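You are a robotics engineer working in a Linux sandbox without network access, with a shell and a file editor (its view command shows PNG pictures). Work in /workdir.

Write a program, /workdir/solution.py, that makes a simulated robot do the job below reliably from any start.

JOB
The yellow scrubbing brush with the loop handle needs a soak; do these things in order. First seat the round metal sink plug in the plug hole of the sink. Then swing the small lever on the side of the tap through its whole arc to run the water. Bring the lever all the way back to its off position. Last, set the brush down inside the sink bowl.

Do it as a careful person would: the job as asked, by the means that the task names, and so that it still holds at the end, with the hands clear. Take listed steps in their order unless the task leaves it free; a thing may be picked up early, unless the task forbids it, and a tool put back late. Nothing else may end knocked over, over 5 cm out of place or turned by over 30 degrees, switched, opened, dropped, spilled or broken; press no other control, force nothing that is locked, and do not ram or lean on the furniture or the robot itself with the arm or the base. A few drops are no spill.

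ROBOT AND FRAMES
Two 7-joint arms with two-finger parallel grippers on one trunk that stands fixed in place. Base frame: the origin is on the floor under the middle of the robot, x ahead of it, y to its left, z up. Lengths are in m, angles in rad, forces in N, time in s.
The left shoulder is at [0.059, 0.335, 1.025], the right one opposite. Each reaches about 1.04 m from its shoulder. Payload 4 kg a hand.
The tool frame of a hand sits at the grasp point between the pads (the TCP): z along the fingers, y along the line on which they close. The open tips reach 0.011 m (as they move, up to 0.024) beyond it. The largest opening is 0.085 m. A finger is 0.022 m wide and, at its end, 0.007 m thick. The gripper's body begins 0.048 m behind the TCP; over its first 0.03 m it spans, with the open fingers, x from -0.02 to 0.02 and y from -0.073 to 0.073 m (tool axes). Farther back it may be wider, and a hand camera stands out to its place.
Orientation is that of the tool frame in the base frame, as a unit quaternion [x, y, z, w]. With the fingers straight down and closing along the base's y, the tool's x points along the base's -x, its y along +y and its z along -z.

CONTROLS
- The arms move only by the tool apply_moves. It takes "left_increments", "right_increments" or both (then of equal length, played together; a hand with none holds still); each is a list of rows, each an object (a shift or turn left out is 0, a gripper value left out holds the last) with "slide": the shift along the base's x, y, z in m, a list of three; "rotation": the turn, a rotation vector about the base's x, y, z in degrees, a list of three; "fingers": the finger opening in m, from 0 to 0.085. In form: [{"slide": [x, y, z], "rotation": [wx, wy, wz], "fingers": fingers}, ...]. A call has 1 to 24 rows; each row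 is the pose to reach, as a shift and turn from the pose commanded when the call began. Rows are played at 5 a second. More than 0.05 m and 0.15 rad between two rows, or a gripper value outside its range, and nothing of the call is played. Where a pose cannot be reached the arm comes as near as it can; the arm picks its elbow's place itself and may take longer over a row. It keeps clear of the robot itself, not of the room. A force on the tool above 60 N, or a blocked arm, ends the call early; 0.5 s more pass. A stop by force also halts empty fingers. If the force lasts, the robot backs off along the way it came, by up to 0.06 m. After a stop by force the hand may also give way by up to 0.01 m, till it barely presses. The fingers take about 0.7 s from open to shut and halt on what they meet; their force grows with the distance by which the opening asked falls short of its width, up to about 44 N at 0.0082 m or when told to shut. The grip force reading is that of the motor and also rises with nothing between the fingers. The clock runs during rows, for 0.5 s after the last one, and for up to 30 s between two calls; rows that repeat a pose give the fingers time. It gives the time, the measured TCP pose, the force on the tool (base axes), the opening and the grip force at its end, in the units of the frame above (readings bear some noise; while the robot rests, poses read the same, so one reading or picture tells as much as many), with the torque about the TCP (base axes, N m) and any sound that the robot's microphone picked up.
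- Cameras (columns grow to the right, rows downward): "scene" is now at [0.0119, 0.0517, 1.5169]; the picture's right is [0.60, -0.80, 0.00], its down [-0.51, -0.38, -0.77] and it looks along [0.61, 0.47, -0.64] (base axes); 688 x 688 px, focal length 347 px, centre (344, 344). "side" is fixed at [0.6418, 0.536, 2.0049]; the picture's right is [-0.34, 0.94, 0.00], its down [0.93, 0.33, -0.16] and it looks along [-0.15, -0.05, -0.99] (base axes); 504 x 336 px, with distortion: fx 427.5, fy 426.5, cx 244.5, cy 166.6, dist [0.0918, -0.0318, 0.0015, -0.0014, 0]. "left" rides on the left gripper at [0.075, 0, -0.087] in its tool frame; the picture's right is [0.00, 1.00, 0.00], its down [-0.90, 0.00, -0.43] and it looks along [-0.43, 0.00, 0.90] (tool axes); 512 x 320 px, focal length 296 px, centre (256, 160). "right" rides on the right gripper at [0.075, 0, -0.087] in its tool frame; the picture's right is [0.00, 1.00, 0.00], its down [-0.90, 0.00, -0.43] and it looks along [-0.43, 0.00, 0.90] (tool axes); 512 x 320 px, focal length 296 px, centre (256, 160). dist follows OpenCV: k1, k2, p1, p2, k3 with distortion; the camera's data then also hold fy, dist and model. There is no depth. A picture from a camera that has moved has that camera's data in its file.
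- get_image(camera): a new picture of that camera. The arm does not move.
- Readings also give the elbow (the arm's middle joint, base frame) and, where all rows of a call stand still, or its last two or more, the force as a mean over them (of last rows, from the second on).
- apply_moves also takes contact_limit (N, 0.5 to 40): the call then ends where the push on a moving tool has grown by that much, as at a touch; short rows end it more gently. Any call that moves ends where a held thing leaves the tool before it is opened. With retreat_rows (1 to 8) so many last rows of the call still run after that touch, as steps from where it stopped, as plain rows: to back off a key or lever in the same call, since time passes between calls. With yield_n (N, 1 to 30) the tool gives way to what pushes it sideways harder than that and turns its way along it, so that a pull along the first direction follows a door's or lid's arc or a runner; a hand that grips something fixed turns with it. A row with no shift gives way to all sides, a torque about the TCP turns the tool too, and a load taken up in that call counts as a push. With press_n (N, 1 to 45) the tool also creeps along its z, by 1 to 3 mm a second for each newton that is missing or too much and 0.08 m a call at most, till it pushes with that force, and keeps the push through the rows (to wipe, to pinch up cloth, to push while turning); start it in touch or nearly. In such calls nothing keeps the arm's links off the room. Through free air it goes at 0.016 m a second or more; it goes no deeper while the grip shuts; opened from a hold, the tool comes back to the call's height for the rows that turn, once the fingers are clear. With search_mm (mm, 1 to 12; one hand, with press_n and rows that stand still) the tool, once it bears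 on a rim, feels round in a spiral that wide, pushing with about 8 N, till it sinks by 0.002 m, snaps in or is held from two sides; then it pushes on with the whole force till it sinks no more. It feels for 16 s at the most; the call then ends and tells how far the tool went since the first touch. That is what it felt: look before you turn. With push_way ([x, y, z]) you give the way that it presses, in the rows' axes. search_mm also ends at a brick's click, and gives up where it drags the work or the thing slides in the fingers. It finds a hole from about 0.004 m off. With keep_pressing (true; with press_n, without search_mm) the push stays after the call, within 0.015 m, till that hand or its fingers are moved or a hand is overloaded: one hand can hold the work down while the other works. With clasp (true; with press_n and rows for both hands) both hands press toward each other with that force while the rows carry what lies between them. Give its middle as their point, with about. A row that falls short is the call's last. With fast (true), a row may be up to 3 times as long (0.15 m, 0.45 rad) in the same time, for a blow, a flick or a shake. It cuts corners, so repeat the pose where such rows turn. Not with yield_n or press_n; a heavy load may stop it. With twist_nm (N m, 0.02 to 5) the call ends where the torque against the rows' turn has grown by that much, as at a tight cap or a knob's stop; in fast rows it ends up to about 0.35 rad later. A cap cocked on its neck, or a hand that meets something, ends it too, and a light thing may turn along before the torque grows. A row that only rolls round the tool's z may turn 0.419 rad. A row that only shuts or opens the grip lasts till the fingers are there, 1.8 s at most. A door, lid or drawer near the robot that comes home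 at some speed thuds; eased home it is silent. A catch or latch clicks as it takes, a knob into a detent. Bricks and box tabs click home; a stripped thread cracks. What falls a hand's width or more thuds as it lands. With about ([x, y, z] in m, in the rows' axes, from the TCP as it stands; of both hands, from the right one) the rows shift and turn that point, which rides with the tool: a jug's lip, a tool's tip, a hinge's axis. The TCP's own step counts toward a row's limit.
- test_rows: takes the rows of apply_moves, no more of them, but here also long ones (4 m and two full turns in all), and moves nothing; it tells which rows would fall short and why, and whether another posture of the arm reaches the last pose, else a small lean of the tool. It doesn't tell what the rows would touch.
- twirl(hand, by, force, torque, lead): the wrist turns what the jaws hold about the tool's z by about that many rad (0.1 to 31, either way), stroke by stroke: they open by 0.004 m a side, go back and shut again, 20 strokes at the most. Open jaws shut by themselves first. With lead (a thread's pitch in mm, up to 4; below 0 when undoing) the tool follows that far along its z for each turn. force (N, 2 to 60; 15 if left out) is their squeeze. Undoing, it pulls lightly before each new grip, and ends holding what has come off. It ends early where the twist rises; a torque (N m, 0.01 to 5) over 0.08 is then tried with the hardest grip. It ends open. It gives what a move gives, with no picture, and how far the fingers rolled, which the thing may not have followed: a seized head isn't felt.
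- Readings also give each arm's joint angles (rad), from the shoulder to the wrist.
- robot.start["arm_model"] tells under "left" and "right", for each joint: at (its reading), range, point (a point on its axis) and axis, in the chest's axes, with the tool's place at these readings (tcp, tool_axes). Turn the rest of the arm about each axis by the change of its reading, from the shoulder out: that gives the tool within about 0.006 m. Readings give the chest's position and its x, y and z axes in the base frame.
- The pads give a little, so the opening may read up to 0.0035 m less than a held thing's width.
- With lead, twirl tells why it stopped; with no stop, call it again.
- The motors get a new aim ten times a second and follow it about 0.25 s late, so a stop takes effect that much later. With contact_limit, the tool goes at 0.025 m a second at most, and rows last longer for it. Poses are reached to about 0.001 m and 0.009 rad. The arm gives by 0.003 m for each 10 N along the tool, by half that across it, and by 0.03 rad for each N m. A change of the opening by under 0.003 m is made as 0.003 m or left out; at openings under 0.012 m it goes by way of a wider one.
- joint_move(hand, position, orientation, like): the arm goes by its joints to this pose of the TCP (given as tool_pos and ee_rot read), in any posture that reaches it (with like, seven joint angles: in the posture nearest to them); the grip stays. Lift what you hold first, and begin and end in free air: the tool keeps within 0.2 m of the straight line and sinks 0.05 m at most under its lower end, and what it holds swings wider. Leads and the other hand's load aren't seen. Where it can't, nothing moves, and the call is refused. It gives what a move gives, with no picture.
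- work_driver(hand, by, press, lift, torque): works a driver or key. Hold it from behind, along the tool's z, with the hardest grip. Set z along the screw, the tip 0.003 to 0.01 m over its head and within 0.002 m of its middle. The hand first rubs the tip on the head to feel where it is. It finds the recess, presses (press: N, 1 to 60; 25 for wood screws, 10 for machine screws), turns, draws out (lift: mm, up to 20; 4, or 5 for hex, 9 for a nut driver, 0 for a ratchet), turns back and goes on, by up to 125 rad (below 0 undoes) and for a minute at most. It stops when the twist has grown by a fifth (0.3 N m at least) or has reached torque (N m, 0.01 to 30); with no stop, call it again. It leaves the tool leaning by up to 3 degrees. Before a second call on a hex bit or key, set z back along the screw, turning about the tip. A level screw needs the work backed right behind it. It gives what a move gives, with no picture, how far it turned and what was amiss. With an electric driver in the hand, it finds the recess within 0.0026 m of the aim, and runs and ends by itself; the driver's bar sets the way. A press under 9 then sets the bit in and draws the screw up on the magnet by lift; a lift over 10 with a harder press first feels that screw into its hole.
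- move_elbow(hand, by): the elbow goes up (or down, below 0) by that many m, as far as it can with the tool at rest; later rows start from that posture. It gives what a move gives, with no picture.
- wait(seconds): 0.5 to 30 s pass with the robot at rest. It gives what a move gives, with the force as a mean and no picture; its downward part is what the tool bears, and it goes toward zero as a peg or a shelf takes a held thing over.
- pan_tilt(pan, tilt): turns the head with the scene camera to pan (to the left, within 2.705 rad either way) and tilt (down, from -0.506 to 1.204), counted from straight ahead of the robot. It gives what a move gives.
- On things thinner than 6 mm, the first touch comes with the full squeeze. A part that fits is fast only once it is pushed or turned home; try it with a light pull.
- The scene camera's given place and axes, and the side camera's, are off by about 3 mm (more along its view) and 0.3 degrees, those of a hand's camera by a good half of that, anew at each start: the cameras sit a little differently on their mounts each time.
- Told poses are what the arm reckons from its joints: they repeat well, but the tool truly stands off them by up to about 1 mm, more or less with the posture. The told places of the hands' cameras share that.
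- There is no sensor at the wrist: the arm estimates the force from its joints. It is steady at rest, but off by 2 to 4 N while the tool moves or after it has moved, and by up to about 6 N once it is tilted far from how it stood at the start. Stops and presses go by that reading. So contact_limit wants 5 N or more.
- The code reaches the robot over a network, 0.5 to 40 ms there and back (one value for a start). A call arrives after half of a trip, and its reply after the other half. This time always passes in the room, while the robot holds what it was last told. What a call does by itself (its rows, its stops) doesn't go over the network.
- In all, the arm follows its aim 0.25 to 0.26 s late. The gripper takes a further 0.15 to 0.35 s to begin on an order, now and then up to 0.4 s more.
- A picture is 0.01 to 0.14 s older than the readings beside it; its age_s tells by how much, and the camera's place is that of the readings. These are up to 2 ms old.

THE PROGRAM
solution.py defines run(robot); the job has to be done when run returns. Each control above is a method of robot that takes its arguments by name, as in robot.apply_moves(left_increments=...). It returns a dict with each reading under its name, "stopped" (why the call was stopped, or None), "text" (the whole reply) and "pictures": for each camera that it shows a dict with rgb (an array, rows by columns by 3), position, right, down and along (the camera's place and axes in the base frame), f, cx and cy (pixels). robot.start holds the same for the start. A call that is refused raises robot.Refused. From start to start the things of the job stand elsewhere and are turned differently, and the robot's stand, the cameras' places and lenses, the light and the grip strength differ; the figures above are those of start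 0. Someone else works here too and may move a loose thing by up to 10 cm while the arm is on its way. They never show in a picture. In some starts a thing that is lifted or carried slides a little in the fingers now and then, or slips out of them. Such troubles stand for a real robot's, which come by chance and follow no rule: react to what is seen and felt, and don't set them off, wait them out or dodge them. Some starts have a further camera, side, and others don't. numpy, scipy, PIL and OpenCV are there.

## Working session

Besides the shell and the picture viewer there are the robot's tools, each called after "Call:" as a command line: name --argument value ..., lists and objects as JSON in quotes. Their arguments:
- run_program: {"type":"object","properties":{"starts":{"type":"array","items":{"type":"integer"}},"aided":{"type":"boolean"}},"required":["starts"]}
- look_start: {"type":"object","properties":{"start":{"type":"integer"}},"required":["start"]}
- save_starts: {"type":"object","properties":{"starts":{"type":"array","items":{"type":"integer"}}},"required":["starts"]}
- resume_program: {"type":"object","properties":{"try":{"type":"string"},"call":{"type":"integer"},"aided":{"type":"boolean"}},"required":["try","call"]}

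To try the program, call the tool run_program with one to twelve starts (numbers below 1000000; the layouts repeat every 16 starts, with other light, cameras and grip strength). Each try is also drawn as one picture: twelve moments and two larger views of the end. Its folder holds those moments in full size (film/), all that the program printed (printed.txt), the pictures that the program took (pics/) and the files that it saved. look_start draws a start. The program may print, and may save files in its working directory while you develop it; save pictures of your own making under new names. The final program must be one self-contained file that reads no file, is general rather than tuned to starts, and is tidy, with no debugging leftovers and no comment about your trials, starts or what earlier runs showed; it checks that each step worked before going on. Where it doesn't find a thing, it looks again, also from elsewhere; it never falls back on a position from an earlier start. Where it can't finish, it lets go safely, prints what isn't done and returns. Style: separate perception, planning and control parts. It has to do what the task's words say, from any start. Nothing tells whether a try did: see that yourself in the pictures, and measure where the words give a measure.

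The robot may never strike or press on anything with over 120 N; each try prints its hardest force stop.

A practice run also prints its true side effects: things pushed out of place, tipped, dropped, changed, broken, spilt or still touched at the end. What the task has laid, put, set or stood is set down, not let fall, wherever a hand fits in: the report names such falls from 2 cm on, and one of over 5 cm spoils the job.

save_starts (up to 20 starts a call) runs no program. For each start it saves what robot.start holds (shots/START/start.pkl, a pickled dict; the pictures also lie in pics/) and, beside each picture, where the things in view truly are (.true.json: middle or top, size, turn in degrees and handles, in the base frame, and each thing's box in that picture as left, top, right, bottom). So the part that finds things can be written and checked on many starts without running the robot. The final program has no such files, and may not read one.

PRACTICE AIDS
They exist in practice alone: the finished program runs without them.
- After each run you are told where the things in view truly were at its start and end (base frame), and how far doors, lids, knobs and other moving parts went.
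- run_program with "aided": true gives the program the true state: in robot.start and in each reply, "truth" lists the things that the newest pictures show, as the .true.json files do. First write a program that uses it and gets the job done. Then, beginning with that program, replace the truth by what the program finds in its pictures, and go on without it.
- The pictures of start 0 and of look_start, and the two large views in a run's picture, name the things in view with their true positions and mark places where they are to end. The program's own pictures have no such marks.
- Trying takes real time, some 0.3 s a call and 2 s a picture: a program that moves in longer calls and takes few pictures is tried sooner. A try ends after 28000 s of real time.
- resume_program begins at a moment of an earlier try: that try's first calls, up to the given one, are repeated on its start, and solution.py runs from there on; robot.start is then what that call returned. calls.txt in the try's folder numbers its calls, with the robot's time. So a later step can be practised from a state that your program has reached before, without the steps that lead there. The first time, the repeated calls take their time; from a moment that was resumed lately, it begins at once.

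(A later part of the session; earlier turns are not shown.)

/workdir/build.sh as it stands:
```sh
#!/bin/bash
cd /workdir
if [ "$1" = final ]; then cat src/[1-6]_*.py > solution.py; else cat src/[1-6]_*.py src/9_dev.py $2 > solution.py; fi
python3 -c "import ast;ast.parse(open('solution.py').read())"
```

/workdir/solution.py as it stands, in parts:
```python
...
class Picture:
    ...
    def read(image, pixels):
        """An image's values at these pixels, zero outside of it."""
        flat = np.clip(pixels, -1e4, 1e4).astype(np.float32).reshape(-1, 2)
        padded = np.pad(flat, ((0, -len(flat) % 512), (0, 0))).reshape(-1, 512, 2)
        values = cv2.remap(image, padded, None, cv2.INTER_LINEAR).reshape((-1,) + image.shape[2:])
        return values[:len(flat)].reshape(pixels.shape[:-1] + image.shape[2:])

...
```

```bash
cd /workdir && wc -l src/*.py && cat src/5_control.py src/6_job.py
```

```text
  117 src/1_geometry.py
  126 src/2_shapes.py
  373 src/3_perception.py
  297 src/4_planning.py
  175 src/5_control.py
  370 src/6_job.py
   48 src/9_dev.py
 1506 total
# ======================================================================================
# Control
# ======================================================================================

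ARM_STIFFNESS = 1700
HELD_OPENING = 0.011


class Slipped(Trouble):
    """What the hand held has left it."""


class Link:
    """The robot, with its newest readings."""

    def __init__(self, robot):
        self.robot, self.readings = robot, dict(robot.start)

    def call(self, name, **arguments):
        try:
            reply = getattr(self.robot, name)(**arguments)
        except self.robot.Refused as refusal:
            raise Trouble(f"{name} was refused: {refusal}") from None
        self.readings.update(reply)
        return reply


class Arm:
    """One arm. Rows count from the commanded pose, so that is kept here as aim."""

    def __init__(self, link, side):
        self.link, self.side = link, side
        chest = Pose(np.array(link.readings["chest position"]), np.array(link.readings["chest axes"]).T)
        self.shoulder = chest.at(link.readings["arm_model"][side]["point"][1])
        self.aim = self.pose
        self.holding = False

    def reading(self, name):
        return np.array(self.link.readings[f"{self.side}_{name}"], float)

    @property
    def pose(self):
        return Pose(self.reading("tool_pos"), Rotation.from_quat(self.reading("ee_rot")).as_matrix())

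    @property
    def opening(self):
        return float(self.reading("opening"))

    @property
    def force(self):
        return self.reading("force")

    def lag(self, direction):
        """How far the tool is held back from its aim, along a direction."""
        return abs((self.aim.p - self.pose.p) @ direction)

    def body(self):
        pose = self.pose
        return np.vstack([placed(hand_body(self.opening), pose),
                          arm_body(self.shoulder, self.reading("elbow"), pose.backed(WRIST_TO_TCP).p)])

    def play(self, poses, fingers=None, touch=None):
        """Go through the poses. Tells whether a touch of that many newtons ended it early."""
        calls = -(-len(poses) // 24)
        for part in np.array_split(np.arange(len(poses)), calls):
            path = [self.aim] + [poses[i] for i in part]
            rows = [{"slide": (pose.p - self.aim.p).tolist(),
                     "rotation": np.degrees(rotation_vector(pose.R @ self.aim.R.T)).tolist()} for pose in path[1:]]
            if fingers is not None:
                rows[0]["fingers"] = float(fingers)
            limits = {"contact_limit": float(touch)} if touch else {}
            stopped = self.link.call("apply_moves", **{f"{self.side}_increments": rows}, **limits)["stopped"]
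            touched = bool(stopped and touch and "as was asked" in stopped)
            self.aim = self._reached(path) if touched else self.pose if stopped else path[-1]
            if self.holding and (self.opening < HELD_OPENING or "left the tool" in (stopped or "")):
                self.holding = False
                raise Slipped("it slipped out of the fingers")
            if touched:
                return True
            if stopped:
                raise Trouble(stopped)
        return False

    def _reached(self, path):
        rows = [row for a, b in zip(path, path[1:]) for row in straight(a, b, 0.0002)]
        return min(rows, key=lambda row: length(row.p - self.pose.p))

    def follow(self, poses, fingers=None, within=0.003):
        """Go through free air, and make sure of having arrived."""
        self.play(poses, fingers)
        goal = poses[-1]
        for _ in range(2):
            if length(goal.p - self.pose.p) <= within and length(rotation_vector(goal.R @ self.pose.R.T)) < 0.025:
                return
            if length(goal.p - self.pose.p) > 0.04:
                break
            self.aim = self.pose
            self.play(straight(self.aim, goal, 0.02))
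        if length(goal.p - self.pose.p) > 0.006:
            self.aim = self.pose
            raise Trouble("the arm fell short of a pose")

    def move(self, goal, fingers=None, spacing=ROW_SHIFT, within=0.003):
        self.follow(straight(self.aim, goal, spacing), fingers, within)

    def feel(self, goal, force, spacing):
        """Go towards a pose till something is touched. Tells whether it was."""
        return self.play(straight(self.aim, goal, spacing), touch=force)

    def nudge(self, shift, spacing=0.002):
        """Shift the aim while in touch with something, where the tool need not follow."""
        self.play(straight(self.aim, self.aim.shifted(shift), spacing))

    def press_down(self, force):
        """From a touch: push down with this force, then ease off again."""
        start, at_rest = self.aim, self.force[2]
        while (missing := force - (self.force[2] - at_rest)) > 2 and start.p[2] - self.aim.p[2] < 0.042:
            self.nudge(-np.clip(missing / ARM_STIFFNESS, 0.002, 0.014) * UP)
        self.nudge((self.pose.p[2] - self.aim.p[2]) * UP, 0.005)

    def resists_pull(self):
        """Whether what the hand holds stays put under a light pull upwards."""
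        height = self.pose.p[2]
        self.nudge(0.0035 * UP)
        risen = self.pose.p[2] - height
        self.nudge(-0.0035 * UP)
        return risen < 0.0016

    def grip(self):
        self.play([self.aim], fingers=0)
        self.holding = self.opening >= HELD_OPENING

    def release(self, opening):
        self.holding = False
        self.play([self.aim], fingers=opening)

    def swing_aside(self, angle):
        """Swing about the shoulder, drawn in and high up."""
        out = (self.aim.p - self.shoulder) * [1, 1, 0]
        height = max(self.aim.p[2], self.shoulder[2] + 0.2)
        count = int(np.ceil(abs(angle) / ROW_TURN))
        rows = []
        for share in np.arange(1, count + 1) / count:
            swing = turn(UP, angle * share)
            place = self.shoulder + swing @ (out + share * (0.33 * unit(out) - out))
            place[2] = self.aim.p[2] + share * (height - self.aim.p[2])
            rows += straight(rows[-1] if rows else self.aim, Pose(place, swing @ self.aim.R))
        self.follow(rows, within=0.01)


class Eyes:
    """Takes pictures with the head's camera and the working hand's."""

    def __init__(self, link, arm, other_arm):
        self.link, self.arm, self.other_arm = link, arm, other_arm
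        self.first_gaze = self.gaze = tuple(link.readings["head pan, tilt"])

    def shot(self, camera):
        """A picture is older than the pose told with it, so the robot first comes to rest."""
        self.link.call("wait", seconds=0.5)
        return self.link.call("get_image", camera=camera)["pictures"][camera]

    def hand(self):
        shot = self.shot(self.arm.side)
        return Picture(shot, placed(finger_body(self.arm.opening) + [0, 0, 0, 0.002], self.arm.pose))

    def head(self, pan=0.0, tilt=0.0):
        gaze = (self.first_gaze[0] + pan, float(np.clip(self.first_gaze[1] + tilt, -0.5, 1.2)))
        if gaze != self.gaze:
            self.link.call("pan_tilt", pan=gaze[0], tilt=gaze[1])
            self.gaze = gaze
        shot = self.shot("scene")
        return Picture(shot, np.vstack([self.arm.body(), self.other_arm.body()]))


# ======================================================================================
# The job
# ======================================================================================

# What differs between the plug and the brush when they are looked for and picked up.
Kind = namedtuple("Kind", "name body mark find doubtful sure plan_grasp widths")
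PLUG = Kind("plug", PLUG_BODY, KNOB, find_plugs, 0.3, 0.43, Planner.plug_grasp, (0.014, 0.026))
BRUSH = Kind("brush", BRUSH_BODY, BRUSH_GRIP, find_brushes, 0.35, 0.55, Planner.brush_grasp, (0.016, 0.05))

ATTEMPTS = 10
SEATING_FORCES = (42, 48)
LEVER_STEP, LEVER_TOLERANCES = rad(2), rad([1.5, 3, 7])
FORK_OPEN, FORK_NARROW, FORK_PLAY = 0.045, 0.026, rad(4)


class Lost(Trouble):
    """A thing is nowhere to be seen."""


class Job:
    def __init__(self, robot):
        self.link = Link(robot)
        self.arm, self.other_arm = Arm(self.link, "left"), Arm(self.link, "right")
        self.eyes = Eyes(self.link, self.arm, self.other_arm)
        self.planner = Planner(self.arm.shoulder)
        self.seen_at = {}
        self.lever = 0.0
        self.hold = self.load = None

    # ---- getting about

    def go(self, goal, fingers=None, within=0.003):
        body = np.vstack([hand_body(max(self.arm.opening, fingers or 0)), self.load if self.arm.holding else NOTHING])
        self.arm.follow(self.planner.route(self.arm.aim, goal, body, self.arm.holding), fingers, within)

    def step_aside(self):
        """Take the hand out of the head camera's view of the sink and the worktop."""
        outward = bearing(self.planner.sink.p - self.arm.shoulder) + rad(30)
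        place = self.arm.shoulder + 0.33 * heading(outward) + 0.2 * UP
        self.go(Pose(place, pointing_down(outward - rad(40), 0)), fingers=0.085, within=0.01)

    # ---- finding things

    def survey(self):
        """Clear the view, then find the sink and its tap: roughly by the head's camera, finely by the hand's."""
        self.other_arm.swing_aside(rad(-50))
        self.arm.swing_aside(rad(60))
        for pan, tilt in ((0, 0), (0.3, 0.1), (-0.35, 0.1), (0.8, 0), (-0.8, 0)):
            overview = self.eyes.head(pan, tilt)
            sink, match = find_sink(overview)
            if match > 0.3 and self.measure_sink(sink, overview):
                self.note_things(overview)
                return
        raise Trouble("the sink was not found")

    def measure_sink(self, rough, overview):
        tap = Pose(rough.at(TAP_ON_SINK), rough.R)
        spout_angle, _ = find_spout([overview], tap)
        self.planner.set_sink(rough, tap, spout_angle)
        pictures = []
        for place, swing in (([-0.06, -0.17, 0.42], -20), ([0.12, -0.15, 0.36], -5)):
            self.go(Pose(rough.at(place), pointing_down(bearing(rough.R[:, 1]) + rad(swing - 15), rad(15))))
            pictures.append(self.eyes.hand())
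        sink, match = refine_sink(pictures, rough)
        self.planner.set_sink(sink, Pose(sink.at(TAP_ON_SINK), sink.R), spout_angle)
        return match > 0.3

    def note(self, kind, pose):
        self.seen_at[kind.name] = pose
        self.planner.things[kind.name] = placed(kind.body, pose)

    def note_things(self, overview):
        for kind in (PLUG, BRUSH):
            pose = self.pick_out(kind, overview)
            if pose is not None:
                self.note(kind, pose)

    def pick_out(self, kind, picture, expected=None):
        """The best sighting that is sure, or that is doubtful but just where the thing is expected; else None."""
        for pose, match in kind.find(picture, self.planner.sink):
            as_expected = expected is not None and length(pose.p - expected.p) < 0.015
            if match > (kind.doubtful if as_expected else kind.sure):
                return pose
        return None

    def likely_places(self, kind, last_known):
        """Where a thing last was, then where the head's camera seems to show it, then everywhere in turn."""
        sink = self.planner.sink
        if last_known is not None:
            yield last_known
        for pan, tilt in ((0, 0), (-0.35, 0.1)):
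            self.step_aside()
            guesses = [pose.p for pose, match in kind.find(self.eyes.head(pan, tilt), sink) if match > kind.doubtful]
            yield from distinct(guesses, 0.06)[:2]
        yield from sink.at(grid((-0.1, 0.1), (-0.11, 0.05), [0.0]))
        yield from sink.at(grid((0.33, 0.53, 0.73, -0.36), (-0.24, -0.08, 0.1), [BOWL_DEPTH]))

    def search(self, kind, last_known):
        """Look for a thing with the hand's camera; a doubtful sighting gets a second look from straight over it."""
        for target in self.likely_places(kind, last_known):
            for _ in range(2):
                try:
                    self.go(self.planner.view(target, self.arm.aim), fingers=0.085)
                except OutOfReach:
                    break
                fits = kind.find(self.eyes.hand(), self.planner.sink)
                if not fits or fits[0][1] < kind.doubtful:
                    break
                if fits[0][1] > kind.sure:
                    return fits[0][0]
                target = fits[0][0].p
        raise Lost(f"the {kind.name} was not found")

    # ---- picking up

    def pick_up(self, kind, last_known):
        """Take a thing and lift it. The hold is then the tool's pose in the thing's frame."""
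        pose = self.seen_at.pop(kind.name, None)
        for _ in range(ATTEMPTS):
            self.planner.things.pop(kind.name, None)
            if pose is None:
                pose = self.search(kind, last_known)
            last_known = pose.p
            grasp = kind.plan_grasp(self.planner, pose, self.arm.aim)
            pose, arrived = self.approach(kind, pose, grasp)
            if not arrived:
                continue
            self.arm.grip()
            if kind.widths[0] < self.arm.opening < kind.widths[1]:
                self.hold = pose.inverse().times(self.arm.pose)
                self.load = placed(kind.body, self.hold.inverse())
                self.arm.move(self.arm.aim.shifted(CARRY_HEIGHT * UP), spacing=0.015)
                return
            self.arm.release(grasp.opening)
            self.arm.move(self.arm.aim.backed(0.06))
            pose = None
        raise Trouble(f"the {kind.name} could not be picked up")

    def approach(self, kind, pose, grasp):
        """Bring the open fingers around a thing, looking anew on the way. Gives its pose and whether they arrived."""
        self.planner.things[kind.name] = placed(kind.body, pose)
        self.go(looking(pose.times(grasp.hold), FAR_LOOK), fingers=0.085)
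        self.planner.things.pop(kind.name)
        for tolerance in (0.035, 0.008):
            expected, pose = pose, self.pick_out(kind, self.eyes.hand(), pose)
            if pose is None:
                return None, False
            pose = self.aligned(kind, pose, expected)
            if length(pose.at(kind.mark) - expected.at(kind.mark)) > tolerance \
                    or length(rotation_vector(pose.R @ expected.R.T)) > 0.1 + 6 * tolerance:
                return pose, False
            self.arm.move(pose.times(grasp.hold).backed(NEAR_LOOK), fingers=grasp.opening, within=0.0015)
        touched = self.arm.feel(pose.times(grasp.hold), 8, 0.005)
        if not touched and self.still_there(kind, pose):
            return pose, True
        self.arm.move(self.arm.aim.backed(0.06))
        return None, False

    @staticmethod
    def aligned(kind, pose, expected):
        """The brush looks much alike from both ends: keep to the end that was planned for."""
        if kind is BRUSH and pose.R[:, 0] @ expected.R[:, 0] < 0:
            return Pose(pose.p, pose.R @ turn(UP, np.pi))
        return pose

    def still_there(self, kind, pose):
        picture = self.eyes.hand()
        if kind is BRUSH:
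            return brush_match(picture, pose) > 0.55
        found, match = find_near([picture], PLUG_OUTLINE, pose, 0.008)
        return match > 0.25 and length((found.p - pose.p)[:2]) < 0.005

    def held(self):
        """The pose of the thing in the hand."""
        return self.arm.pose.times(self.hold.inverse())

    def carry(self, goal):
        stop = self.planner.lane(self.arm.aim, self.held())
        if stop is not None:
            self.go(stop)
        self.go(goal)

    def set_down(self, reach):
        """Lower what the hand holds till it stands, then open and draw back. Tells whether it met a support."""
        landed = self.arm.feel(self.arm.aim.shifted(-reach * UP), 6, 0.003)
        if landed:
            self.arm.press_down(10)
        self.arm.release(min(0.085, self.arm.opening + 0.03))
        self.arm.move(self.arm.aim.backed(0.06), spacing=0.02)
        return landed

    def under_hand(self):
        """The point of the worktop, or of the bowl's floor, that lies under the hand."""
        local = self.planner.sink.local(self.arm.pose.p)
        local[2] = 0 if bowl_margin(local) > 0 else BOWL_DEPTH
        return self.planner.sink.at(local)

    def attempt(self, kind, put):
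        """Pick a thing up and put it in its place; again if it slips away, is in trouble or does not end up there."""
        last_known = None
        for _ in range(ATTEMPTS):
            try:
                if last_known is not None:
                    self.arm.move(self.arm.aim.backed(0.03), spacing=0.015)
                if not self.arm.holding:
                    self.pick_up(kind, last_known)
                put()
                return
            except Lost:
                raise
            except Trouble as trouble:
                last_known = self.under_hand()
                surface = "the bowl" if last_known[2] < self.planner.sink.p[2] + BOWL_DEPTH / 2 else "the worktop"
                print(f"Trying the {kind.name} again; over {surface}, {trouble}.")
        raise Trouble(f"the {kind.name} could not be brought to its place")

    # ---- the plug

    def seat_plug(self):
        self.attempt(PLUG, self.put_plug)

    def put_plug(self):
        self.carry(self.planner.over_hole(self.planner.plug_seat(self.hold).times(self.hold).R))
        picture = self.eyes.hand()
        hole, match = find_drain(picture, self.planner.sink)
        if match < 0.4:
            hole = self.planner.sink
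        self.lower_plug(picture, hole.p + 0.05 * UP)
        self.lower_plug(self.eyes.hand(), hole.p + 0.014 * UP)
        self.arm.nudge((hole.p - self.held().p) * [1, 1, 0])
        fast = self.arm.feel(self.arm.aim.shifted(-0.03 * UP), 6, 0.0015) and self.press_plug_home()
        self.arm.release(PLUG_OPENING)
        self.arm.move(self.arm.aim.backed(0.06), spacing=0.02)
        plug, match = find_near([self.eyes.hand()], PLUG_OUTLINE, Pose(hole.p, np.eye(3)), 0.015)
        if match < 0.3:
            raise Trouble("it is not over the hole")
        self.note(PLUG, plug)
        offset = length(plug.p - hole.p)
        print(f"The plug is pressed in {offset * 1000:.1f} mm off centre and {'holds' if fast else 'gives'} "
              "under a light pull.")
        if offset > (0.0035 if fast else 0.002):
            raise Trouble("it does not sit true")

    def lower_plug(self, picture, goal):
        """See how the plug sits in the fingers and bring it to a point."""
        plug, match = track_plug(picture, self.held())
        if match > 0.3:
            self.hold = plug.inverse().times(self.arm.pose)
        self.arm.move(self.arm.pose.shifted(goal - self.held().p), spacing=0.02, within=0.0015)

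    def press_plug_home(self):
        """Tells whether the plug holds afterwards."""
        for force in SEATING_FORCES:
            self.arm.press_down(force)
            if self.arm.resists_pull():
                return True
        self.arm.press_down(SEATING_FORCES[-1])
        return False

    # ---- the lever

    def run_water(self):
        self.measure_tap()
        try:
            self.bring_lever(LEVER_ARC)
        finally:
            self.bring_lever(0.0)
        self.planner.note_lever()

    def measure_tap(self):
        """Find the tap from two sides, and the lever's angle."""
        near = lever_pose(self.planner.tap, 0, self.planner.lever_fork())
        pictures = []
        for view in (near.backed(0.16).shifted(-0.1 * self.planner.tap.R[:, 1]), near.backed(0.08)):
            self.go(view, fingers=0.085)
            pictures.append(self.eyes.hand())
        tap, match = find_tap(pictures, self.planner.tap)
        if match < 0.25:
            raise Trouble("the tap was not found")
        self.planner.tap = tap
        self.lever, _ = find_lever(pictures, tap)

    def bring_lever(self, stop):
        """Lead the lever to one end of its arc, more firmly each time, till touch and sight agree that it is there."""
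        tap, fork, way = self.planner.tap, self.planner.lever_fork(), 1 if stop else -1
        for firmness, tolerance in enumerate(LEVER_TOLERANCES, 1):
            felt_at = self.throw_lever(fork, stop, way, firmness)
            self.arm.move(lever_pose(tap, LEVER_ARC / 4, fork).backed(0.08), fingers=0.085)
            seen_at, match = find_lever([self.eyes.hand()], tap)
            self.lever = seen_at if match > 0.25 or felt_at is None else felt_at
            if felt_at is not None and way * (stop - self.lever) < tolerance:
                print(f"The lever is against its stop at {np.degrees(abs(self.lever)):.0f} degrees.")
                return
        raise Trouble("the lever did not reach the end of its arc")

    def throw_lever(self, fork, stop, way, firmness):
        """Straddle the lever, push it to a stop and draw off. Gives the angle at which the stop was felt, or None."""
        tap = self.planner.tap
        around = lever_pose(tap, self.lever, fork)
        self.arm.move(around.backed(0.06), fingers=FORK_OPEN)
        felt_at = None
        if not self.arm.feel(around, 10, 0.005):
            self.arm.release(FORK_NARROW)
            stalled = self.push_lever(fork, stop, way, firmness)
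            eased = lever_angle(tap, self.arm.pose.p) - way * FORK_PLAY
            felt_at = eased if stalled else None
            self.arm.play(straight(self.arm.aim, lever_pose(tap, eased, fork), 0.005))
            self.arm.release(FORK_OPEN)
        self.arm.move(self.arm.aim.backed(0.07), spacing=0.02)
        return felt_at

    def push_lever(self, fork, stop, way, firmness):
        """Along the arc, then on in short steps. Tells whether the pads fell behind their aim, as at a stop."""
        tap = self.planner.tap
        first, *steps = stop + way * (FORK_PLAY + LEVER_STEP * np.arange(1, 12))
        if self.arm.play(lever_arc(tap, self.lever, first, fork), touch=40):
            return False
        sliding_lag = self.arm.lag(fork[:, 1])
        for angle in steps:
            self.arm.play([lever_pose(tap, angle, fork)] * 2)
            if self.arm.lag(fork[:, 1]) > sliding_lag + 0.002 * firmness:
                return True
            if way * (lever_angle(tap, self.arm.pose.p) - stop) > 3 * FORK_PLAY:
                break
        return False

    # ---- the brush

    def place_brush(self):
        self.attempt(BRUSH, self.put_brush)

    def put_brush(self):
        place = self.planner.brush_place(self.hold, self.arm.aim)
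        self.carry(place.times(self.hold).shifted(0.04 * UP))
        if not self.set_down(0.06):
            raise Trouble("it met no support")
        brush = self.pick_out(BRUSH, self.eyes.hand())
        if brush is None:
            brush = self.search(BRUSH, place.p)
        self.note(BRUSH, brush)
        local = self.planner.sink.local(brush.at(BRUSH_MIDDLE))
        if bowl_margin(local) < 0 or local[2] > BOWL_DEPTH / 2:
            raise Trouble("it is not in the bowl")
        print("The brush rests in the bowl.")

    # ---- the end

    def let_go(self):
        """Set down whatever is still held, and take the hand clear of everything."""
        if self.arm.holding:
            self.set_down(self.arm.pose.p[2] - self.under_hand()[2])
        if self.planner.sink is not None:
            self.step_aside()


def run(robot):
    job = Job(robot)
    steps = [("find the sink", job.survey), ("seat the plug", job.seat_plug),
             ("run the water and shut it off", job.run_water), ("set the brush in the bowl", job.place_brush)]
    try:
        while steps:
            steps[0][1]()
            steps.pop(0)
        print("The job is done.")
    except Exception as trouble:
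        print(f"Not done: {', '.join(name for name, _ in steps)} ({trouble}).")
    try:
        job.let_go()
    except Trouble as trouble:
        print(f"The hand could not be drawn back ({trouble}).")
```

```bash
cd /workdir && ./build.sh final && cp solution.py tmp/final_v2.py && wc -l solution.py && awk 'length>120' solution.py && grep -n "open(\|truth\|dev\b" solution.py | head; python3 -c "import ast;ast.parse(open('solution.py').read())"; cat src/1_geometry.py src/2_shapes.py
```

```text
1458 solution.py
"""Plug the sink, run the tap, shut it again and set the scrubbing brush in the bowl.

The parts, in order: geometry, the shapes of the things and of the hand, perception, planning,
control, and the job that ties them together. The left arm does the work.
"""
import itertools
from collections import namedtuple

import cv2
import numpy as np
from scipy.spatial.transform import Rotation

# ======================================================================================
# Geometry
# ======================================================================================

X, Y, UP = np.eye(3)
rad = np.radians


class Trouble(Exception):
    """A step could not be carried out."""


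class Pose(namedtuple("Pose", "p R")):
    """A place and an orientation in the base frame."""

    def at(self, local):
        return self.p + np.asarray(local, float) @ self.R.T

    def local(self, points):
        return (np.asarray(points, float) - self.p) @ self.R

    def shifted(self, by):
        return Pose(self.p + by, self.R)

    def backed(self, distance):
        return self.shifted(-distance * self.R[:, 2])

    def times(self, other):
        return Pose(self.at(other.p), self.R @ other.R)

    def inverse(self):
        return Pose(-self.p @ self.R, self.R.T)


def length(v):
    return np.linalg.norm(v, axis=-1)


def unit(v):
    v = np.asarray(v, float)
    return v / np.maximum(length(v), 1e-9)[..., None]


def turn(axis, angle):
    """The rotation matrix, or matrices, about a unit axis."""
    return Rotation.from_rotvec(np.multiply.outer(angle, axis)).as_matrix()


def rotation_vector(matrix):
    return Rotation.from_matrix(matrix).as_rotvec()


def heading(angle):
    return np.stack([np.cos(angle), np.sin(angle), 0 * angle], -1)


def bearing(v):
    return np.arctan2(v[..., 1], v[..., 0])


def axes_from(z, x_hint):
    z = unit(z)
    x = unit(x_hint - z * (x_hint @ z))
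    return np.column_stack([x, np.cross(z, x), z])


def grid(*axes):
    return np.stack(np.meshgrid(*axes, indexing="ij"), -1).reshape(-1, len(axes))


def distinct(places, apart):
    """Those of the places that lie apart from all the ones before them."""
    return [place for i, place in enumerate(places) if all(length(place - other) > apart for other in places[:i])]


def polyline(corners, spacing):
    """Evenly spaced points along a chain of corners, and the chain's direction at each."""
    corners = np.asarray(corners, float)
    steps = np.diff(corners, axis=0)
    run = np.concatenate([[0], np.cumsum(length(steps))])
    count = max(1, round(run[-1] / spacing))
    where = (np.arange(count) + 0.5) * run[-1] / count
    piece = np.searchsorted(run, where) - 1
    tangents = unit(steps[piece])
    return corners[piece] + tangents * (where - run[piece])[:, None], tangents


def climb(score, start, steps, rounds=4):
    """Pattern search for the nearest peak; score takes a batch of parameter rows."""
    best, steps = np.array(start, float), np.array(steps, float)
    free = np.eye(len(best))[steps > 0]
    pairs = [a + s * b for a, b in itertools.combinations(free, 2) for s in (1, -1)]
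    moves = np.array(list(free) + pairs)
    moves = np.vstack([np.zeros(len(best)), moves, -moves])
    for _ in range(rounds):
        for _ in range(12):
            values = score(best + moves * steps)
            winner = int(np.argmax(values))
            if winner == 0:
                break
            best += moves[winner] * steps
        steps /= 2
    return best, float(values[winner])


# ======================================================================================
# Shapes. Sizes only: where the things stand is found in the pictures.
# ======================================================================================

# An outline is a set of points with a direction each. A point with a radius lies on the axis
# of a round part and stands for the silhouette that far to one side of it.
Outline = namedtuple("Outline", "points tangents radii")


def joined(*outlines):
    return Outline(*(np.concatenate(column) for column in zip(*outlines)))


def edge(corners, spacing):
    points, tangents = polyline(corners, spacing)
    return Outline(points, tangents, np.zeros(len(points)))


def tube(corners, radius, spacing):
    points, tangents, ones = edge(corners, spacing)
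    return joined(*(Outline(points, tangents, ones + side * radius) for side in (1, -1)))


def ring(radius, height, count):
    around = np.arange(count) * 2 * np.pi / count
    return Outline(radius * heading(around) + height * UP, heading(around + np.pi / 2), np.zeros(count))


def moved(outline, pose):
    return Outline(pose.at(outline.points), outline.tangents @ pose.R.T, outline.radii)


def rounded_box(half_width, front, back, corner, height):
    """The corners of a closed rounded rectangle, beginning at its front right."""
    centres = [(half_width - corner, front + corner), (half_width - corner, back - corner),
               (corner - half_width, back - corner), (corner - half_width, front + corner)]
    arcs = [np.array([x, y, height]) + corner * heading(rad(np.linspace(-90, 0, 5) + 90 * i))
            for i, (x, y) in enumerate(centres)]
    return np.vstack(arcs + [arcs[0][:1]])


# The sink's frame: origin in the middle of the plug hole, x to the right, y towards the wall.
USUAL_WORKTOP_HEIGHT = 0.9
BOWL_DEPTH = 0.170
BOWL_HALF_WIDTH, BOWL_FRONT, BOWL_BACK, BOWL_CORNER = 0.214, -0.2035, 0.141, 0.04
WORKTOP_FRONT, WALL = -0.345, 0.275
SINK_OUTLINE = joined(
    edge(rounded_box(0.2675, -0.253, 0.254, 0.02, BOWL_DEPTH + 0.001), 0.025),
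    edge(rounded_box(0.233, -0.2165, 0.154, 0.048, BOWL_DEPTH), 0.02),
    edge(rounded_box(BOWL_HALF_WIDTH, BOWL_FRONT, BOWL_BACK, BOWL_CORNER, 0.003)[4:16], 0.025))
DRAIN_OUTLINE = joined(ring(0.045, 0, 40), ring(0.0303, 0.001, 40), ring(0.02, 0.002, 24))
DRAIN_GAP, AROUND_DRAIN = ring(0.025, 0.001, 36), ring(0.054, 0, 36)

# The tap's frame: origin where its upright axis meets the lever's axis, axes as the sink's.
TAP_ON_SINK = np.array([0, 0.205, 0.222])
TAP_OUTLINE = joined(
    tube([[0, 0, -0.038], [0, 0, 0.022]], 0.0195, 0.006),
    tube([[0, 0, 0.042], [0, 0, 0.19]], 0.01, 0.008),
    tube([[0.024, 0, 0], [0.066, 0, 0]], 0.017, 0.005),
    ring(0.0265, -0.05, 16))
SPOUT_AXIS = np.array([[0, 0.095 * (np.cos(a) - 1), 0.205 + 0.095 * np.sin(a)]
                       for a in rad(np.linspace(0, 180, 13))] + [[0, -0.19, 0.15]])
SPOUT_OUTLINE = tube(SPOUT_AXIS, 0.01, 0.01)
LEVER_FOOT, LEVER_TIP = np.array([0.0577, 0, 0.02]), np.array([0.064, 0, 0.1045])
LEVER_GRIP, LEVER_ARC = np.array([0.0622, 0, 0.081]), rad(40)
LEVER_OUTLINE = joined(tube([LEVER_FOOT, LEVER_TIP], 0.0046, 0.004),
                       moved(ring(0.0049, 0, 24), Pose(LEVER_TIP, np.eye(3))))

# The plug's frame: origin in the middle of its underside.
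PLUG_RADIUS = 0.034
KNOB = np.array([0, 0, 0.022])
PLUG_RIM = ring(PLUG_RADIUS, 0.002, 48)
PLUG_OUTLINE = joined(PLUG_RIM, ring(0.027, 0.006, 24), ring(0.01, 0.022, 16))

# The brush's frame: origin under its middle, x towards its nose.
BRUSH_PLAN = np.array([[x, side * y, 0] for side in (1, -1) for x, y in (
    (-0.08, 0.0145), (-0.072, 0.023), (0.0385, 0.031), (0.053, 0.027), (0.0805, 0.006))])
BRUSH_PLATE = np.vstack([BRUSH_PLAN + 0.024 * UP, BRUSH_PLAN + 0.035 * UP])
BRISTLES = np.vstack([BRUSH_PLAN * [0.92, 0.92, 0], BRUSH_PLAN * [0.9, 0.85, 0] + 0.024 * UP])
HANDLE_AXIS = np.array([[-0.0645, 0, 0.037], [-0.062, 0, 0.0665], [-0.0515, 0, 0.0745],
                        [0.0375, 0, 0.0745], [0.049, 0, 0.0615], [0.055, 0, 0.037]])
HANDLE_SECTION = [0.0105, 0.014, 0.009] * unit([c for c in itertools.product((-1, 0, 1), repeat=3) if any(c)])
YELLOW_PARTS = [BRUSH_PLATE] + [np.vstack([a + HANDLE_SECTION, b + HANDLE_SECTION])
                                for a, b in zip(HANDLE_AXIS, HANDLE_AXIS[1:])]
BRUSH_CORNERS = np.vstack(YELLOW_PARTS + [BRISTLES])
BRUSH_GRIP = np.array([0, 0, 0.0735])
BRUSH_MIDDLE = np.array([0, 0, 0.045])
BRUSH_ROLLS, LEANING_ROLLS = rad([0, 107, -107]), rad([20, -20, 80, -80])

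# Bodies for clearance: rows of x, y, z, radius.
LEVER_BODY = np.array([[*point, 0.015] for point in np.linspace(LEVER_FOOT, LEVER_TIP, 5)])
PLUG_BODY = np.array([[*(0.026 * heading(a) + 0.008 * UP), 0.008] for a in rad(np.arange(0, 360, 45))]
                     + [[*KNOB, 0.01]])
BRUSH_BODY = np.array([[x, y, z, 0.018] for x in np.linspace(-0.063, 0.063, 6) for y in (-0.013, 0.013)
                       for z in (0.018, 0.03)] + [[x, 0, 0.07, 0.015] for x in np.linspace(-0.055, 0.04, 6)])

UPPER_ARM, FOREARM, WRIST_TO_TCP = 0.421, 0.314, 0.31
HAND_CAMERA, HAND_CAMERA_SLANT = np.array([0.075, 0, -0.087]), np.arcsin(0.43)


def finger_body(opening):
    pad = opening / 2 + 0.006
    tip = 0.0235 - 0.0125 * (opening / 0.085) ** 2
    return np.array([[x, side * y, z, r] for side in (1, -1) for x, y, z, r in (
        (0.005, pad, tip - 0.006, 0.007), (-0.005, pad, tip - 0.006, 0.007), (0, pad + 0.002, tip - 0.02, 0.012),
        (0, pad + 0.004, tip - 0.034, 0.014), (0, pad + 0.01, tip - 0.05, 0.02),
        (0, 0.035 + opening / 5, -0.058, 0.023))])


def hand_body(opening):
    return np.vstack([finger_body(opening), [
        [0, 0, -0.09, 0.044], [0, 0, -0.135, 0.047], [0, 0, -0.18, 0.048], [0, 0, -0.225, 0.048],
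        [0, 0, -0.265, 0.058], [0, 0, -0.31, 0.068], [0.08, 0, -0.098, 0.035], [0.05, 0, -0.115, 0.025],
        [0.06, 0.026, -0.163, 0.03], [0.06, -0.026, -0.163, 0.03]]])


def arm_body(shoulder, elbow, wrist):
    share = np.linspace(0, 1, 6)[:, None]
    centres = np.vstack([shoulder + (elbow - shoulder) * share[2:], elbow + (wrist - elbow) * share[1:-1]])
    return np.column_stack([centres, np.full(len(centres), 0.065)])


def placed(body, pose):
    return np.column_stack([pose.at(body[:, :3]), body[:, 3]])
```

Call:
run_program --starts '[200,201,202,203,204,205,206,207]'

```text
start 200: the program ran to its end; ended at 147 s after 98 calls; force stops 0; side effects: none; picture: runs/018_start200/film.png
truly, at the start (base frame, m): plug middle [0.699, 0.457, 0.923], turned 80.0 degrees; kitchen sink plug hole top [0.398, 0.766, 0.74], turned -45.0 degrees; tap lever middle [0.585, 0.869, 0.982], turned to -0.0 degrees (shut 0.0, open 40.0); scrubbing brush middle [0.698, 0.123, 0.952], turned 95.0 degrees; sink bowl inside top [0.377, 0.745, 0.74], turned -45.0 degrees; tap spout middle [0.51, 0.84, 1.182], turned to 20.0 degrees (shut 0.0, open 60.0)
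truly, at the end (base frame, m): plug middle [0.399, 0.767, 0.754], turned 114.0 degrees; kitchen sink plug hole top [0.398, 0.766, 0.74], turned -45.0 degrees; tap lever middle [0.585, 0.869, 0.982], turned to -0.0 degrees (shut 0.0, open 40.0); scrubbing brush middle [0.35, 0.876, 0.782], turned 180.0 degrees; sink bowl inside top [0.377, 0.745, 0.74], turned -45.0 degrees; pump valve middle [0.364, -0.673, 0.99], turned to -0.0 degrees (shut 0.0, open 90.0); tap spout middle [0.51, 0.84, 1.182], turned to 20.0 degrees (shut 0.0, open 60.0)
truly, parts that move: tap lever turns from 0 (shut) to 40 (open) degrees: -0 at the start, -0 to 40 on the way, -0 at the end; tap spout turns from 0 (shut) to 60 (open) degrees: 20 at the start, 20 to 20 on the way, 20 at the end; top drawer slides from 0 (shut) to 475 (open) mm: 0 at the start, 0 to 0 on the way, 0 at the end; second drawer slides from 0 (shut) to 475 (open) mm: 0 at the start, 0 to 0 on the way, 0 at the end; right kitchen window bolt slides from 0 (shut) to 26 (open) mm: -0 at the start, -0 to -0 on the way, -0 at the end; left kitchen window bolt slides from 0 (shut) to 26 (open) mm: -0 at the start, -0 to -0 on the way, -0 at the end; pump valve turns from 0 (shut) to 90 (open) degrees: -0 at the start, -0 to -0 on the way, -0 at the end
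The plug is pressed in 1.4 mm off centre and holds under a light pull.
The lever is against its stop at 40 degrees.
The lever is against its stop at 1 degrees.
The brush rests in the bowl.
The job is done.

start 201: the program ran to its end; ended at 369 s after 328 calls; force stops 0; side effects: none; picture: runs/018_start201/film.png
truly, at the start (base frame, m): plug middle [0.55, 0.379, 0.923], turned -8.0 degrees; kitchen sink plug hole top [0.398, 0.766, 0.74], turned -45.0 degrees; tap lever middle [0.585, 0.869, 0.982], turned to -0.0 degrees (shut 0.0, open 40.0); scrubbing brush middle [0.562, 0.189, 0.952], turned 135.0 degrees; sink bowl inside top [0.377, 0.745, 0.74], turned -45.0 degrees; tap spout middle [0.51, 0.84, 1.182], turned to 20.0 degrees (shut 0.0, open 60.0); sponge middle [0.637, 0.267, 0.926]
truly, at the end (base frame, m): plug middle [0.4, 0.767, 0.753], turned -12.0 degrees; kitchen sink plug hole top [0.398, 0.766, 0.74], turned -45.0 degrees; tap lever middle [0.585, 0.869, 0.982], turned to -0.0 degrees (shut 0.0, open 40.0); scrubbing brush middle [0.562, 0.189, 0.952], turned 135.0 degrees; sink bowl inside top [0.377, 0.745, 0.74], turned -45.0 degrees; pump valve middle [0.364, -0.673, 0.99], turned to -0.0 degrees (shut 0.0, open 90.0); tap spout middle [0.51, 0.84, 1.182], turned to 20.0 degrees (shut 0.0, open 60.0)
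truly, parts that move: tap lever turns from 0 (shut) to 40 (open) degrees: -0 at the start, -0 to -0 on the way, -0 at the end; tap spout turns from 0 (shut) to 60 (open) degrees: 20 at the start, 20 to 20 on the way, 20 at the end; top drawer slides from 0 (shut) to 475 (open) mm: 0 at the start, 0 to 0 on the way, 0 at the end; pump valve turns from 0 (shut) to 90 (open) degrees: -0 at the start, -0 to -0 on the way, -0 at the end
The plug is pressed in 4.5 mm off centre and holds under a light pull.
Trying the plug again; over the bowl, it does not sit true.
The plug is pressed in 3.8 mm off centre and holds under a light pull.
Trying the plug again; over the bowl, it does not sit true.
The plug is pressed in 4.7 mm off centre and holds under a light pull.
Trying the plug again; over the bowl, it does not sit true.
The plug is pressed in 4.2 mm off centre and holds under a light pull.
Trying the plug again; over the bowl, it does not sit true.
The plug is pressed in 3.9 mm off centre and holds under a light pull.
Trying the plug again; over the bowl, it does not sit true.
The plug is pressed in 3.6 mm off centre and holds under a light pull.
Trying the plug again; over the bowl, it does not sit true.
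The plug is pressed in 3.6 mm off centre and holds under a light pull.
Trying the plug again; over the bowl, it does not sit true.
The plug is pressed in 3.8 mm off centre and holds under a light pull.
Trying the plug again; over the bowl, it does not sit true.
The plug is pressed in 4.1 mm off centre and holds under a light pull.
Trying the plug again; over the bowl, it does not sit true.
The plug is pressed in 4.0 mm off centre and holds under a light pull.
Trying the plug again; over the bowl, it does not sit true.
Not done: seat the plug, run the water and shut it off, set the brush in the bowl (the plug could not be brought to its place).

start 202: the program ran to its end; ended at 146 s after 97 calls; force stops 0; side effects: none; picture: runs/018_start202/film.png
truly, at the start (base frame, m): plug middle [0.56, 0.406, 0.923], turned -111.0 degrees; kitchen sink plug hole top [0.398, 0.766, 0.74], turned -45.0 degrees; tap lever middle [0.585, 0.869, 0.982], turned to -0.0 degrees (shut 0.0, open 40.0); scrubbing brush middle [0.694, 0.102, 0.952], turned -147.0 degrees; sink bowl inside top [0.377, 0.745, 0.74], turned -45.0 degrees; sponge middle [0.632, 0.313, 0.926]
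truly, at the end (base frame, m): plug middle [0.398, 0.765, 0.754], turned -58.0 degrees; kitchen sink plug hole top [0.398, 0.766, 0.74], turned -45.0 degrees; tap lever middle [0.585, 0.869, 0.982], turned to 0.0 degrees (shut 0.0, open 40.0); scrubbing brush middle [0.357, 0.669, 0.782], turned -30.0 degrees; sink bowl inside top [0.377, 0.745, 0.74], turned -45.0 degrees; pump valve middle [0.364, -0.673, 0.99], turned to -0.0 degrees (shut 0.0, open 90.0); tap spout middle [0.51, 0.84, 1.182], turned to 20.0 degrees (shut 0.0, open 60.0)
truly, parts that move: tap lever turns from 0 (shut) to 40 (open) degrees: -0 at the start, -0 to 40 on the way, 0 at the end; tap spout turns from 0 (shut) to 60 (open) degrees: 20 at the start, 20 to 20 on the way, 20 at the end; top drawer slides from 0 (shut) to 475 (open) mm: 0 at the start, 0 to 0 on the way, 0 at the end; right kitchen window bolt slides from 0 (shut) to 26 (open) mm: -0 at the start, -0 to -0 on the way, -0 at the end; left kitchen window bolt slides from 0 (shut) to 26 (open) mm: -0 at the start, -0 to -0 on the way, -0 at the end; second drawer slides from 0 (shut) to 475 (open) mm: 0 at the start, 0 to 0 on the way, 0 at the end; pump valve turns from 0 (shut) to 90 (open) degrees: -0 at the start, -0 to -0 on the way, -0 at the end
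The plug is pressed in 0.4 mm off centre and holds under a light pull.
The lever is against its stop at 40 degrees.
The lever is against its stop at 0 degrees.
The brush rests in the bowl.
The job is done.

start 203: the program ran to its end; ended at 164 s after 112 calls; force stops 0; side effects: none; picture: runs/018_start203/film.png
truly, at the start (base frame, m): plug middle [0.518, 0.305, 0.923], turned -11.0 degrees; kitchen sink plug hole top [0.398, 0.766, 0.74], turned -45.0 degrees; tap lever middle [0.585, 0.869, 0.982], turned to -0.0 degrees (shut 0.0, open 40.0); scrubbing brush middle [0.774, 0.144, 0.952], turned 23.0 degrees; sink bowl inside top [0.377, 0.745, 0.74], turned -45.0 degrees
truly, at the end (base frame, m): plug middle [0.398, 0.765, 0.754], turned 55.0 degrees; kitchen sink plug hole top [0.398, 0.766, 0.74], turned -45.0 degrees; tap lever middle [0.585, 0.869, 0.982], turned to -0.0 degrees (shut 0.0, open 40.0); scrubbing brush middle [0.274, 0.803, 0.782], turned 120.0 degrees; sink bowl inside top [0.377, 0.745, 0.74], turned -45.0 degrees; pump valve middle [0.364, -0.673, 0.99], turned to -0.0 degrees (shut 0.0, open 90.0); tap spout middle [0.51, 0.84, 1.182], turned to 20.0 degrees (shut 0.0, open 60.0)
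truly, parts that move: tap lever turns from 0 (shut) to 40 (open) degrees: -0 at the start, -0 to 40 on the way, -0 at the end; tap spout turns from 0 (shut) to 60 (open) degrees: 20 at the start, 20 to 20 on the way, 20 at the end; top drawer slides from 0 (shut) to 475 (open) mm: 0 at the start, 0 to 0 on the way, 0 at the end; second drawer slides from 0 (shut) to 475 (open) mm: 0 at the start, 0 to 0 on the way, 0 at the end; right kitchen window bolt slides from 0 (shut) to 26 (open) mm: -0 at the start, -0 to -0 on the way, -0 at the end; left kitchen window bolt slides from 0 (shut) to 26 (open) mm: -0 at the start, -0 to -0 on the way, -0 at the end; pump valve turns from 0 (shut) to 90 (open) degrees: -0 at the start, -0 to -0 on the way, -0 at the end
The plug is pressed in 0.8 mm off centre and holds under a light pull.
The lever is against its stop at 41 degrees.
The lever is against its stop at 1 degrees.
The brush rests in the bowl.
The job is done.

start 204: the program ran to its end; ended at 155 s after 99 calls; force stops 0; side effects: none; picture: runs/018_start204/film.png
truly, at the start (base frame, m): plug middle [0.433, 0.332, 0.923], turned -117.0 degrees; kitchen sink plug hole top [0.398, 0.766, 0.74], turned -45.0 degrees; tap lever middle [0.585, 0.869, 0.982], turned to -0.0 degrees (shut 0.0, open 40.0); scrubbing brush middle [0.557, 0.16, 0.952], turned -42.0 degrees; sink bowl inside top [0.377, 0.745, 0.74], turned -45.0 degrees; tap spout middle [0.51, 0.84, 1.182], turned to 20.0 degrees (shut 0.0, open 60.0)
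truly, at the end (base frame, m): plug middle [0.397, 0.766, 0.755], turned -70.0 degrees; kitchen sink plug hole top [0.398, 0.766, 0.74], turned -45.0 degrees; tap lever middle [0.585, 0.869, 0.982], turned to -0.0 degrees (shut 0.0, open 40.0); scrubbing brush middle [0.322, 0.849, 0.782], turned 45.0 degrees; sink bowl inside top [0.377, 0.745, 0.74], turned -45.0 degrees; pump valve middle [0.364, -0.673, 0.99], turned to -0.0 degrees (shut 0.0, open 90.0); tap spout middle [0.51, 0.84, 1.182], turned to 20.0 degrees (shut 0.0, open 60.0)
truly, parts that move: tap lever turns from 0 (shut) to 40 (open) degrees: -0 at the start, -0 to 40 on the way, -0 at the end; tap spout turns from 0 (shut) to 60 (open) degrees: 20 at the start, 20 to 20 on the way, 20 at the end; right kitchen window bolt slides from 0 (shut) to 26 (open) mm: -0 at the start, -0 to -0 on the way, -0 at the end; left kitchen window bolt slides from 0 (shut) to 26 (open) mm: -0 at the start, -0 to -0 on the way, -0 at the end; top drawer slides from 0 (shut) to 475 (open) mm: 0 at the start, 0 to 0 on the way, 0 at the end; pump valve turns from 0 (shut) to 90 (open) degrees: -0 at the start, -0 to -0 on the way, -0 at the end
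The plug is pressed in 1.0 mm off centre and holds under a light pull.
The lever is against its stop at 40 degrees.
The lever is against its stop at 1 degrees.
The brush rests in the bowl.
The job is done.

start 205: the program ran to its end; ended at 148 s after 96 calls; force stops 0; side effects: none; picture: runs/018_start205/film.png
truly, at the start (base frame, m): plug middle [0.501, 0.29, 0.923], turned 11.0 degrees; kitchen sink plug hole top [0.398, 0.766, 0.74], turned -45.0 degrees; tap lever middle [0.585, 0.869, 0.982], turned to -0.0 degrees (shut 0.0, open 40.0); scrubbing brush middle [0.666, 0.11, 0.952], turned -80.0 degrees; sink bowl inside top [0.377, 0.745, 0.74], turned -45.0 degrees; tap spout middle [0.51, 0.84, 1.182], turned to 20.0 degrees (shut 0.0, open 60.0); sponge middle [0.632, 0.313, 0.926]
truly, at the end (base frame, m): plug middle [0.397, 0.765, 0.754], turned 68.0 degrees; kitchen sink plug hole top [0.398, 0.766, 0.74], turned -45.0 degrees; tap lever middle [0.585, 0.869, 0.982], turned to -0.0 degrees (shut 0.0, open 40.0); scrubbing brush middle [0.349, 0.872, 0.782], turned 0.0 degrees; sink bowl inside top [0.377, 0.745, 0.74], turned -45.0 degrees; pump valve middle [0.364, -0.673, 0.99], turned to -0.0 degrees (shut 0.0, open 90.0); tap spout middle [0.51, 0.84, 1.182], turned to 20.0 degrees (shut 0.0, open 60.0)
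truly, parts that move: tap lever turns from 0 (shut) to 40 (open) degrees: -0 at the start, -0 to 40 on the way, -0 at the end; tap spout turns from 0 (shut) to 60 (open) degrees: 20 at the start, 20 to 20 on the way, 20 at the end; top drawer slides from 0 (shut) to 475 (open) mm: 0 at the start, 0 to 0 on the way, 0 at the end; right kitchen window bolt slides from 0 (shut) to 26 (open) mm: -0 at the start, -0 to -0 on the way, -0 at the end; left kitchen window bolt slides from 0 (shut) to 26 (open) mm: -0 at the start, -0 to -0 on the way, -0 at the end; second drawer slides from 0 (shut) to 475 (open) mm: 0 at the start, 0 to 0 on the way, 0 at the end; pump valve turns from 0 (shut) to 90 (open) degrees: -0 at the start, -0 to -0 on the way, -0 at the end
The plug is pressed in 1.1 mm off centre and holds under a light pull.
The lever is against its stop at 40 degrees.
The lever is against its stop at 1 degrees.
The brush rests in the bowl.
The job is done.

start 206: the program ran to its end; ended at 154 s after 98 calls; force stops 0; side effects: none; picture: runs/018_start206/film.png
truly, at the start (base frame, m): plug middle [0.54, 0.448, 0.923], turned -103.0 degrees; kitchen sink plug hole top [0.398, 0.766, 0.74], turned -45.0 degrees; tap lever middle [0.585, 0.869, 0.982], turned to -0.0 degrees (shut 0.0, open 40.0); scrubbing brush middle [0.69, 0.068, 0.952], turned 150.0 degrees; sink bowl inside top [0.377, 0.745, 0.74], turned -45.0 degrees; tap spout middle [0.51, 0.84, 1.182], turned to 20.0 degrees (shut 0.0, open 60.0)
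truly, at the end (base frame, m): plug middle [0.398, 0.766, 0.754], turned -58.0 degrees; kitchen sink plug hole top [0.398, 0.766, 0.74], turned -45.0 degrees; tap lever middle [0.585, 0.869, 0.982], turned to -0.0 degrees (shut 0.0, open 40.0); scrubbing brush middle [0.383, 0.647, 0.782], turned -30.0 degrees; sink bowl inside top [0.377, 0.745, 0.74], turned -45.0 degrees; pump valve middle [0.364, -0.673, 0.99], turned to -0.0 degrees (shut 0.0, open 90.0); tap spout middle [0.51, 0.84, 1.182], turned to 20.0 degrees (shut 0.0, open 60.0)
truly, parts that move: tap lever turns from 0 (shut) to 40 (open) degrees: -0 at the start, -0 to 40 on the way, -0 at the end; tap spout turns from 0 (shut) to 60 (open) degrees: 20 at the start, 20 to 20 on the way, 20 at the end; top drawer slides from 0 (shut) to 475 (open) mm: 0 at the start, 0 to 0 on the way, 0 at the end; right kitchen window bolt slides from 0 (shut) to 26 (open) mm: -0 at the start, -0 to -0 on the way, -0 at the end; left kitchen window bolt slides from 0 (shut) to 26 (open) mm: -0 at the start, -0 to -0 on the way, -0 at the end; second drawer slides from 0 (shut) to 475 (open) mm: 0 at the start, 0 to 0 on the way, 0 at the end; right sink cupboard door turns from 0 (shut) to 94 (open) degrees: 0 at the start, 0 to 0 on the way, 0 at the end; pump valve turns from 0 (shut) to 90 (open) degrees: -0 at the start, -0 to -0 on the way, -0 at the end
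The plug is pressed in 0.6 mm off centre and holds under a light pull.
The lever is against its stop at 40 degrees.
The lever is against its stop at 1 degrees.
The brush rests in the bowl.
The job is done.

start 207: the program ran to its end; ended at 147 s after 94 calls; force stops 0; side effects: none; picture: runs/018_start207/film.png
truly, at the start (base frame, m): plug middle [0.638, 0.444, 0.923], turned 144.0 degrees; kitchen sink plug hole top [0.398, 0.766, 0.74], turned -45.0 degrees; tap lever middle [0.585, 0.869, 0.982], turned to -0.0 degrees (shut 0.0, open 40.0); scrubbing brush middle [0.548, 0.17, 0.952], turned -44.0 degrees; sink bowl inside top [0.377, 0.745, 0.74], turned -45.0 degrees; sponge middle [0.637, 0.267, 0.926]; tap spout middle [0.51, 0.84, 1.182], turned to 20.0 degrees (shut 0.0, open 60.0)
truly, at the end (base frame, m): plug middle [0.398, 0.766, 0.754], turned 179.0 degrees; kitchen sink plug hole top [0.398, 0.766, 0.74], turned -45.0 degrees; tap lever middle [0.585, 0.869, 0.982], turned to -0.0 degrees (shut 0.0, open 40.0); scrubbing brush middle [0.385, 0.645, 0.782], turned -30.0 degrees; sink bowl inside top [0.377, 0.745, 0.74], turned -45.0 degrees; pump valve middle [0.364, -0.673, 0.99], turned to -0.0 degrees (shut 0.0, open 90.0); tap spout middle [0.51, 0.84, 1.182], turned to 20.0 degrees (shut 0.0, open 60.0)
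truly, parts that move: tap lever turns from 0 (shut) to 40 (open) degrees: -0 at the start, -0 to 40 on the way, -0 at the end; tap spout turns from 0 (shut) to 60 (open) degrees: 20 at the start, 20 to 20 on the way, 20 at the end; top drawer slides from 0 (shut) to 475 (open) mm: 0 at the start, 0 to 0 on the way, 0 at the end; right kitchen window bolt slides from 0 (shut) to 26 (open) mm: -0 at the start, -0 to -0 on the way, -0 at the end; left kitchen window bolt slides from 0 (shut) to 26 (open) mm: -0 at the start, -0 to -0 on the way, -0 at the end; right sink cupboard door turns from 0 (shut) to 94 (open) degrees: 0 at the start, 0 to 0 on the way, 0 at the end; pump valve turns from 0 (shut) to 90 (open) degrees: -0 at the start, -0 to -0 on the way, -0 at the end
The plug is pressed in 0.6 mm off centre and holds under a light pull.
The lever is against its stop at 40 degrees.
The lever is against its stop at 0 degrees.
The brush rests in the bowl.
The job is done.
```

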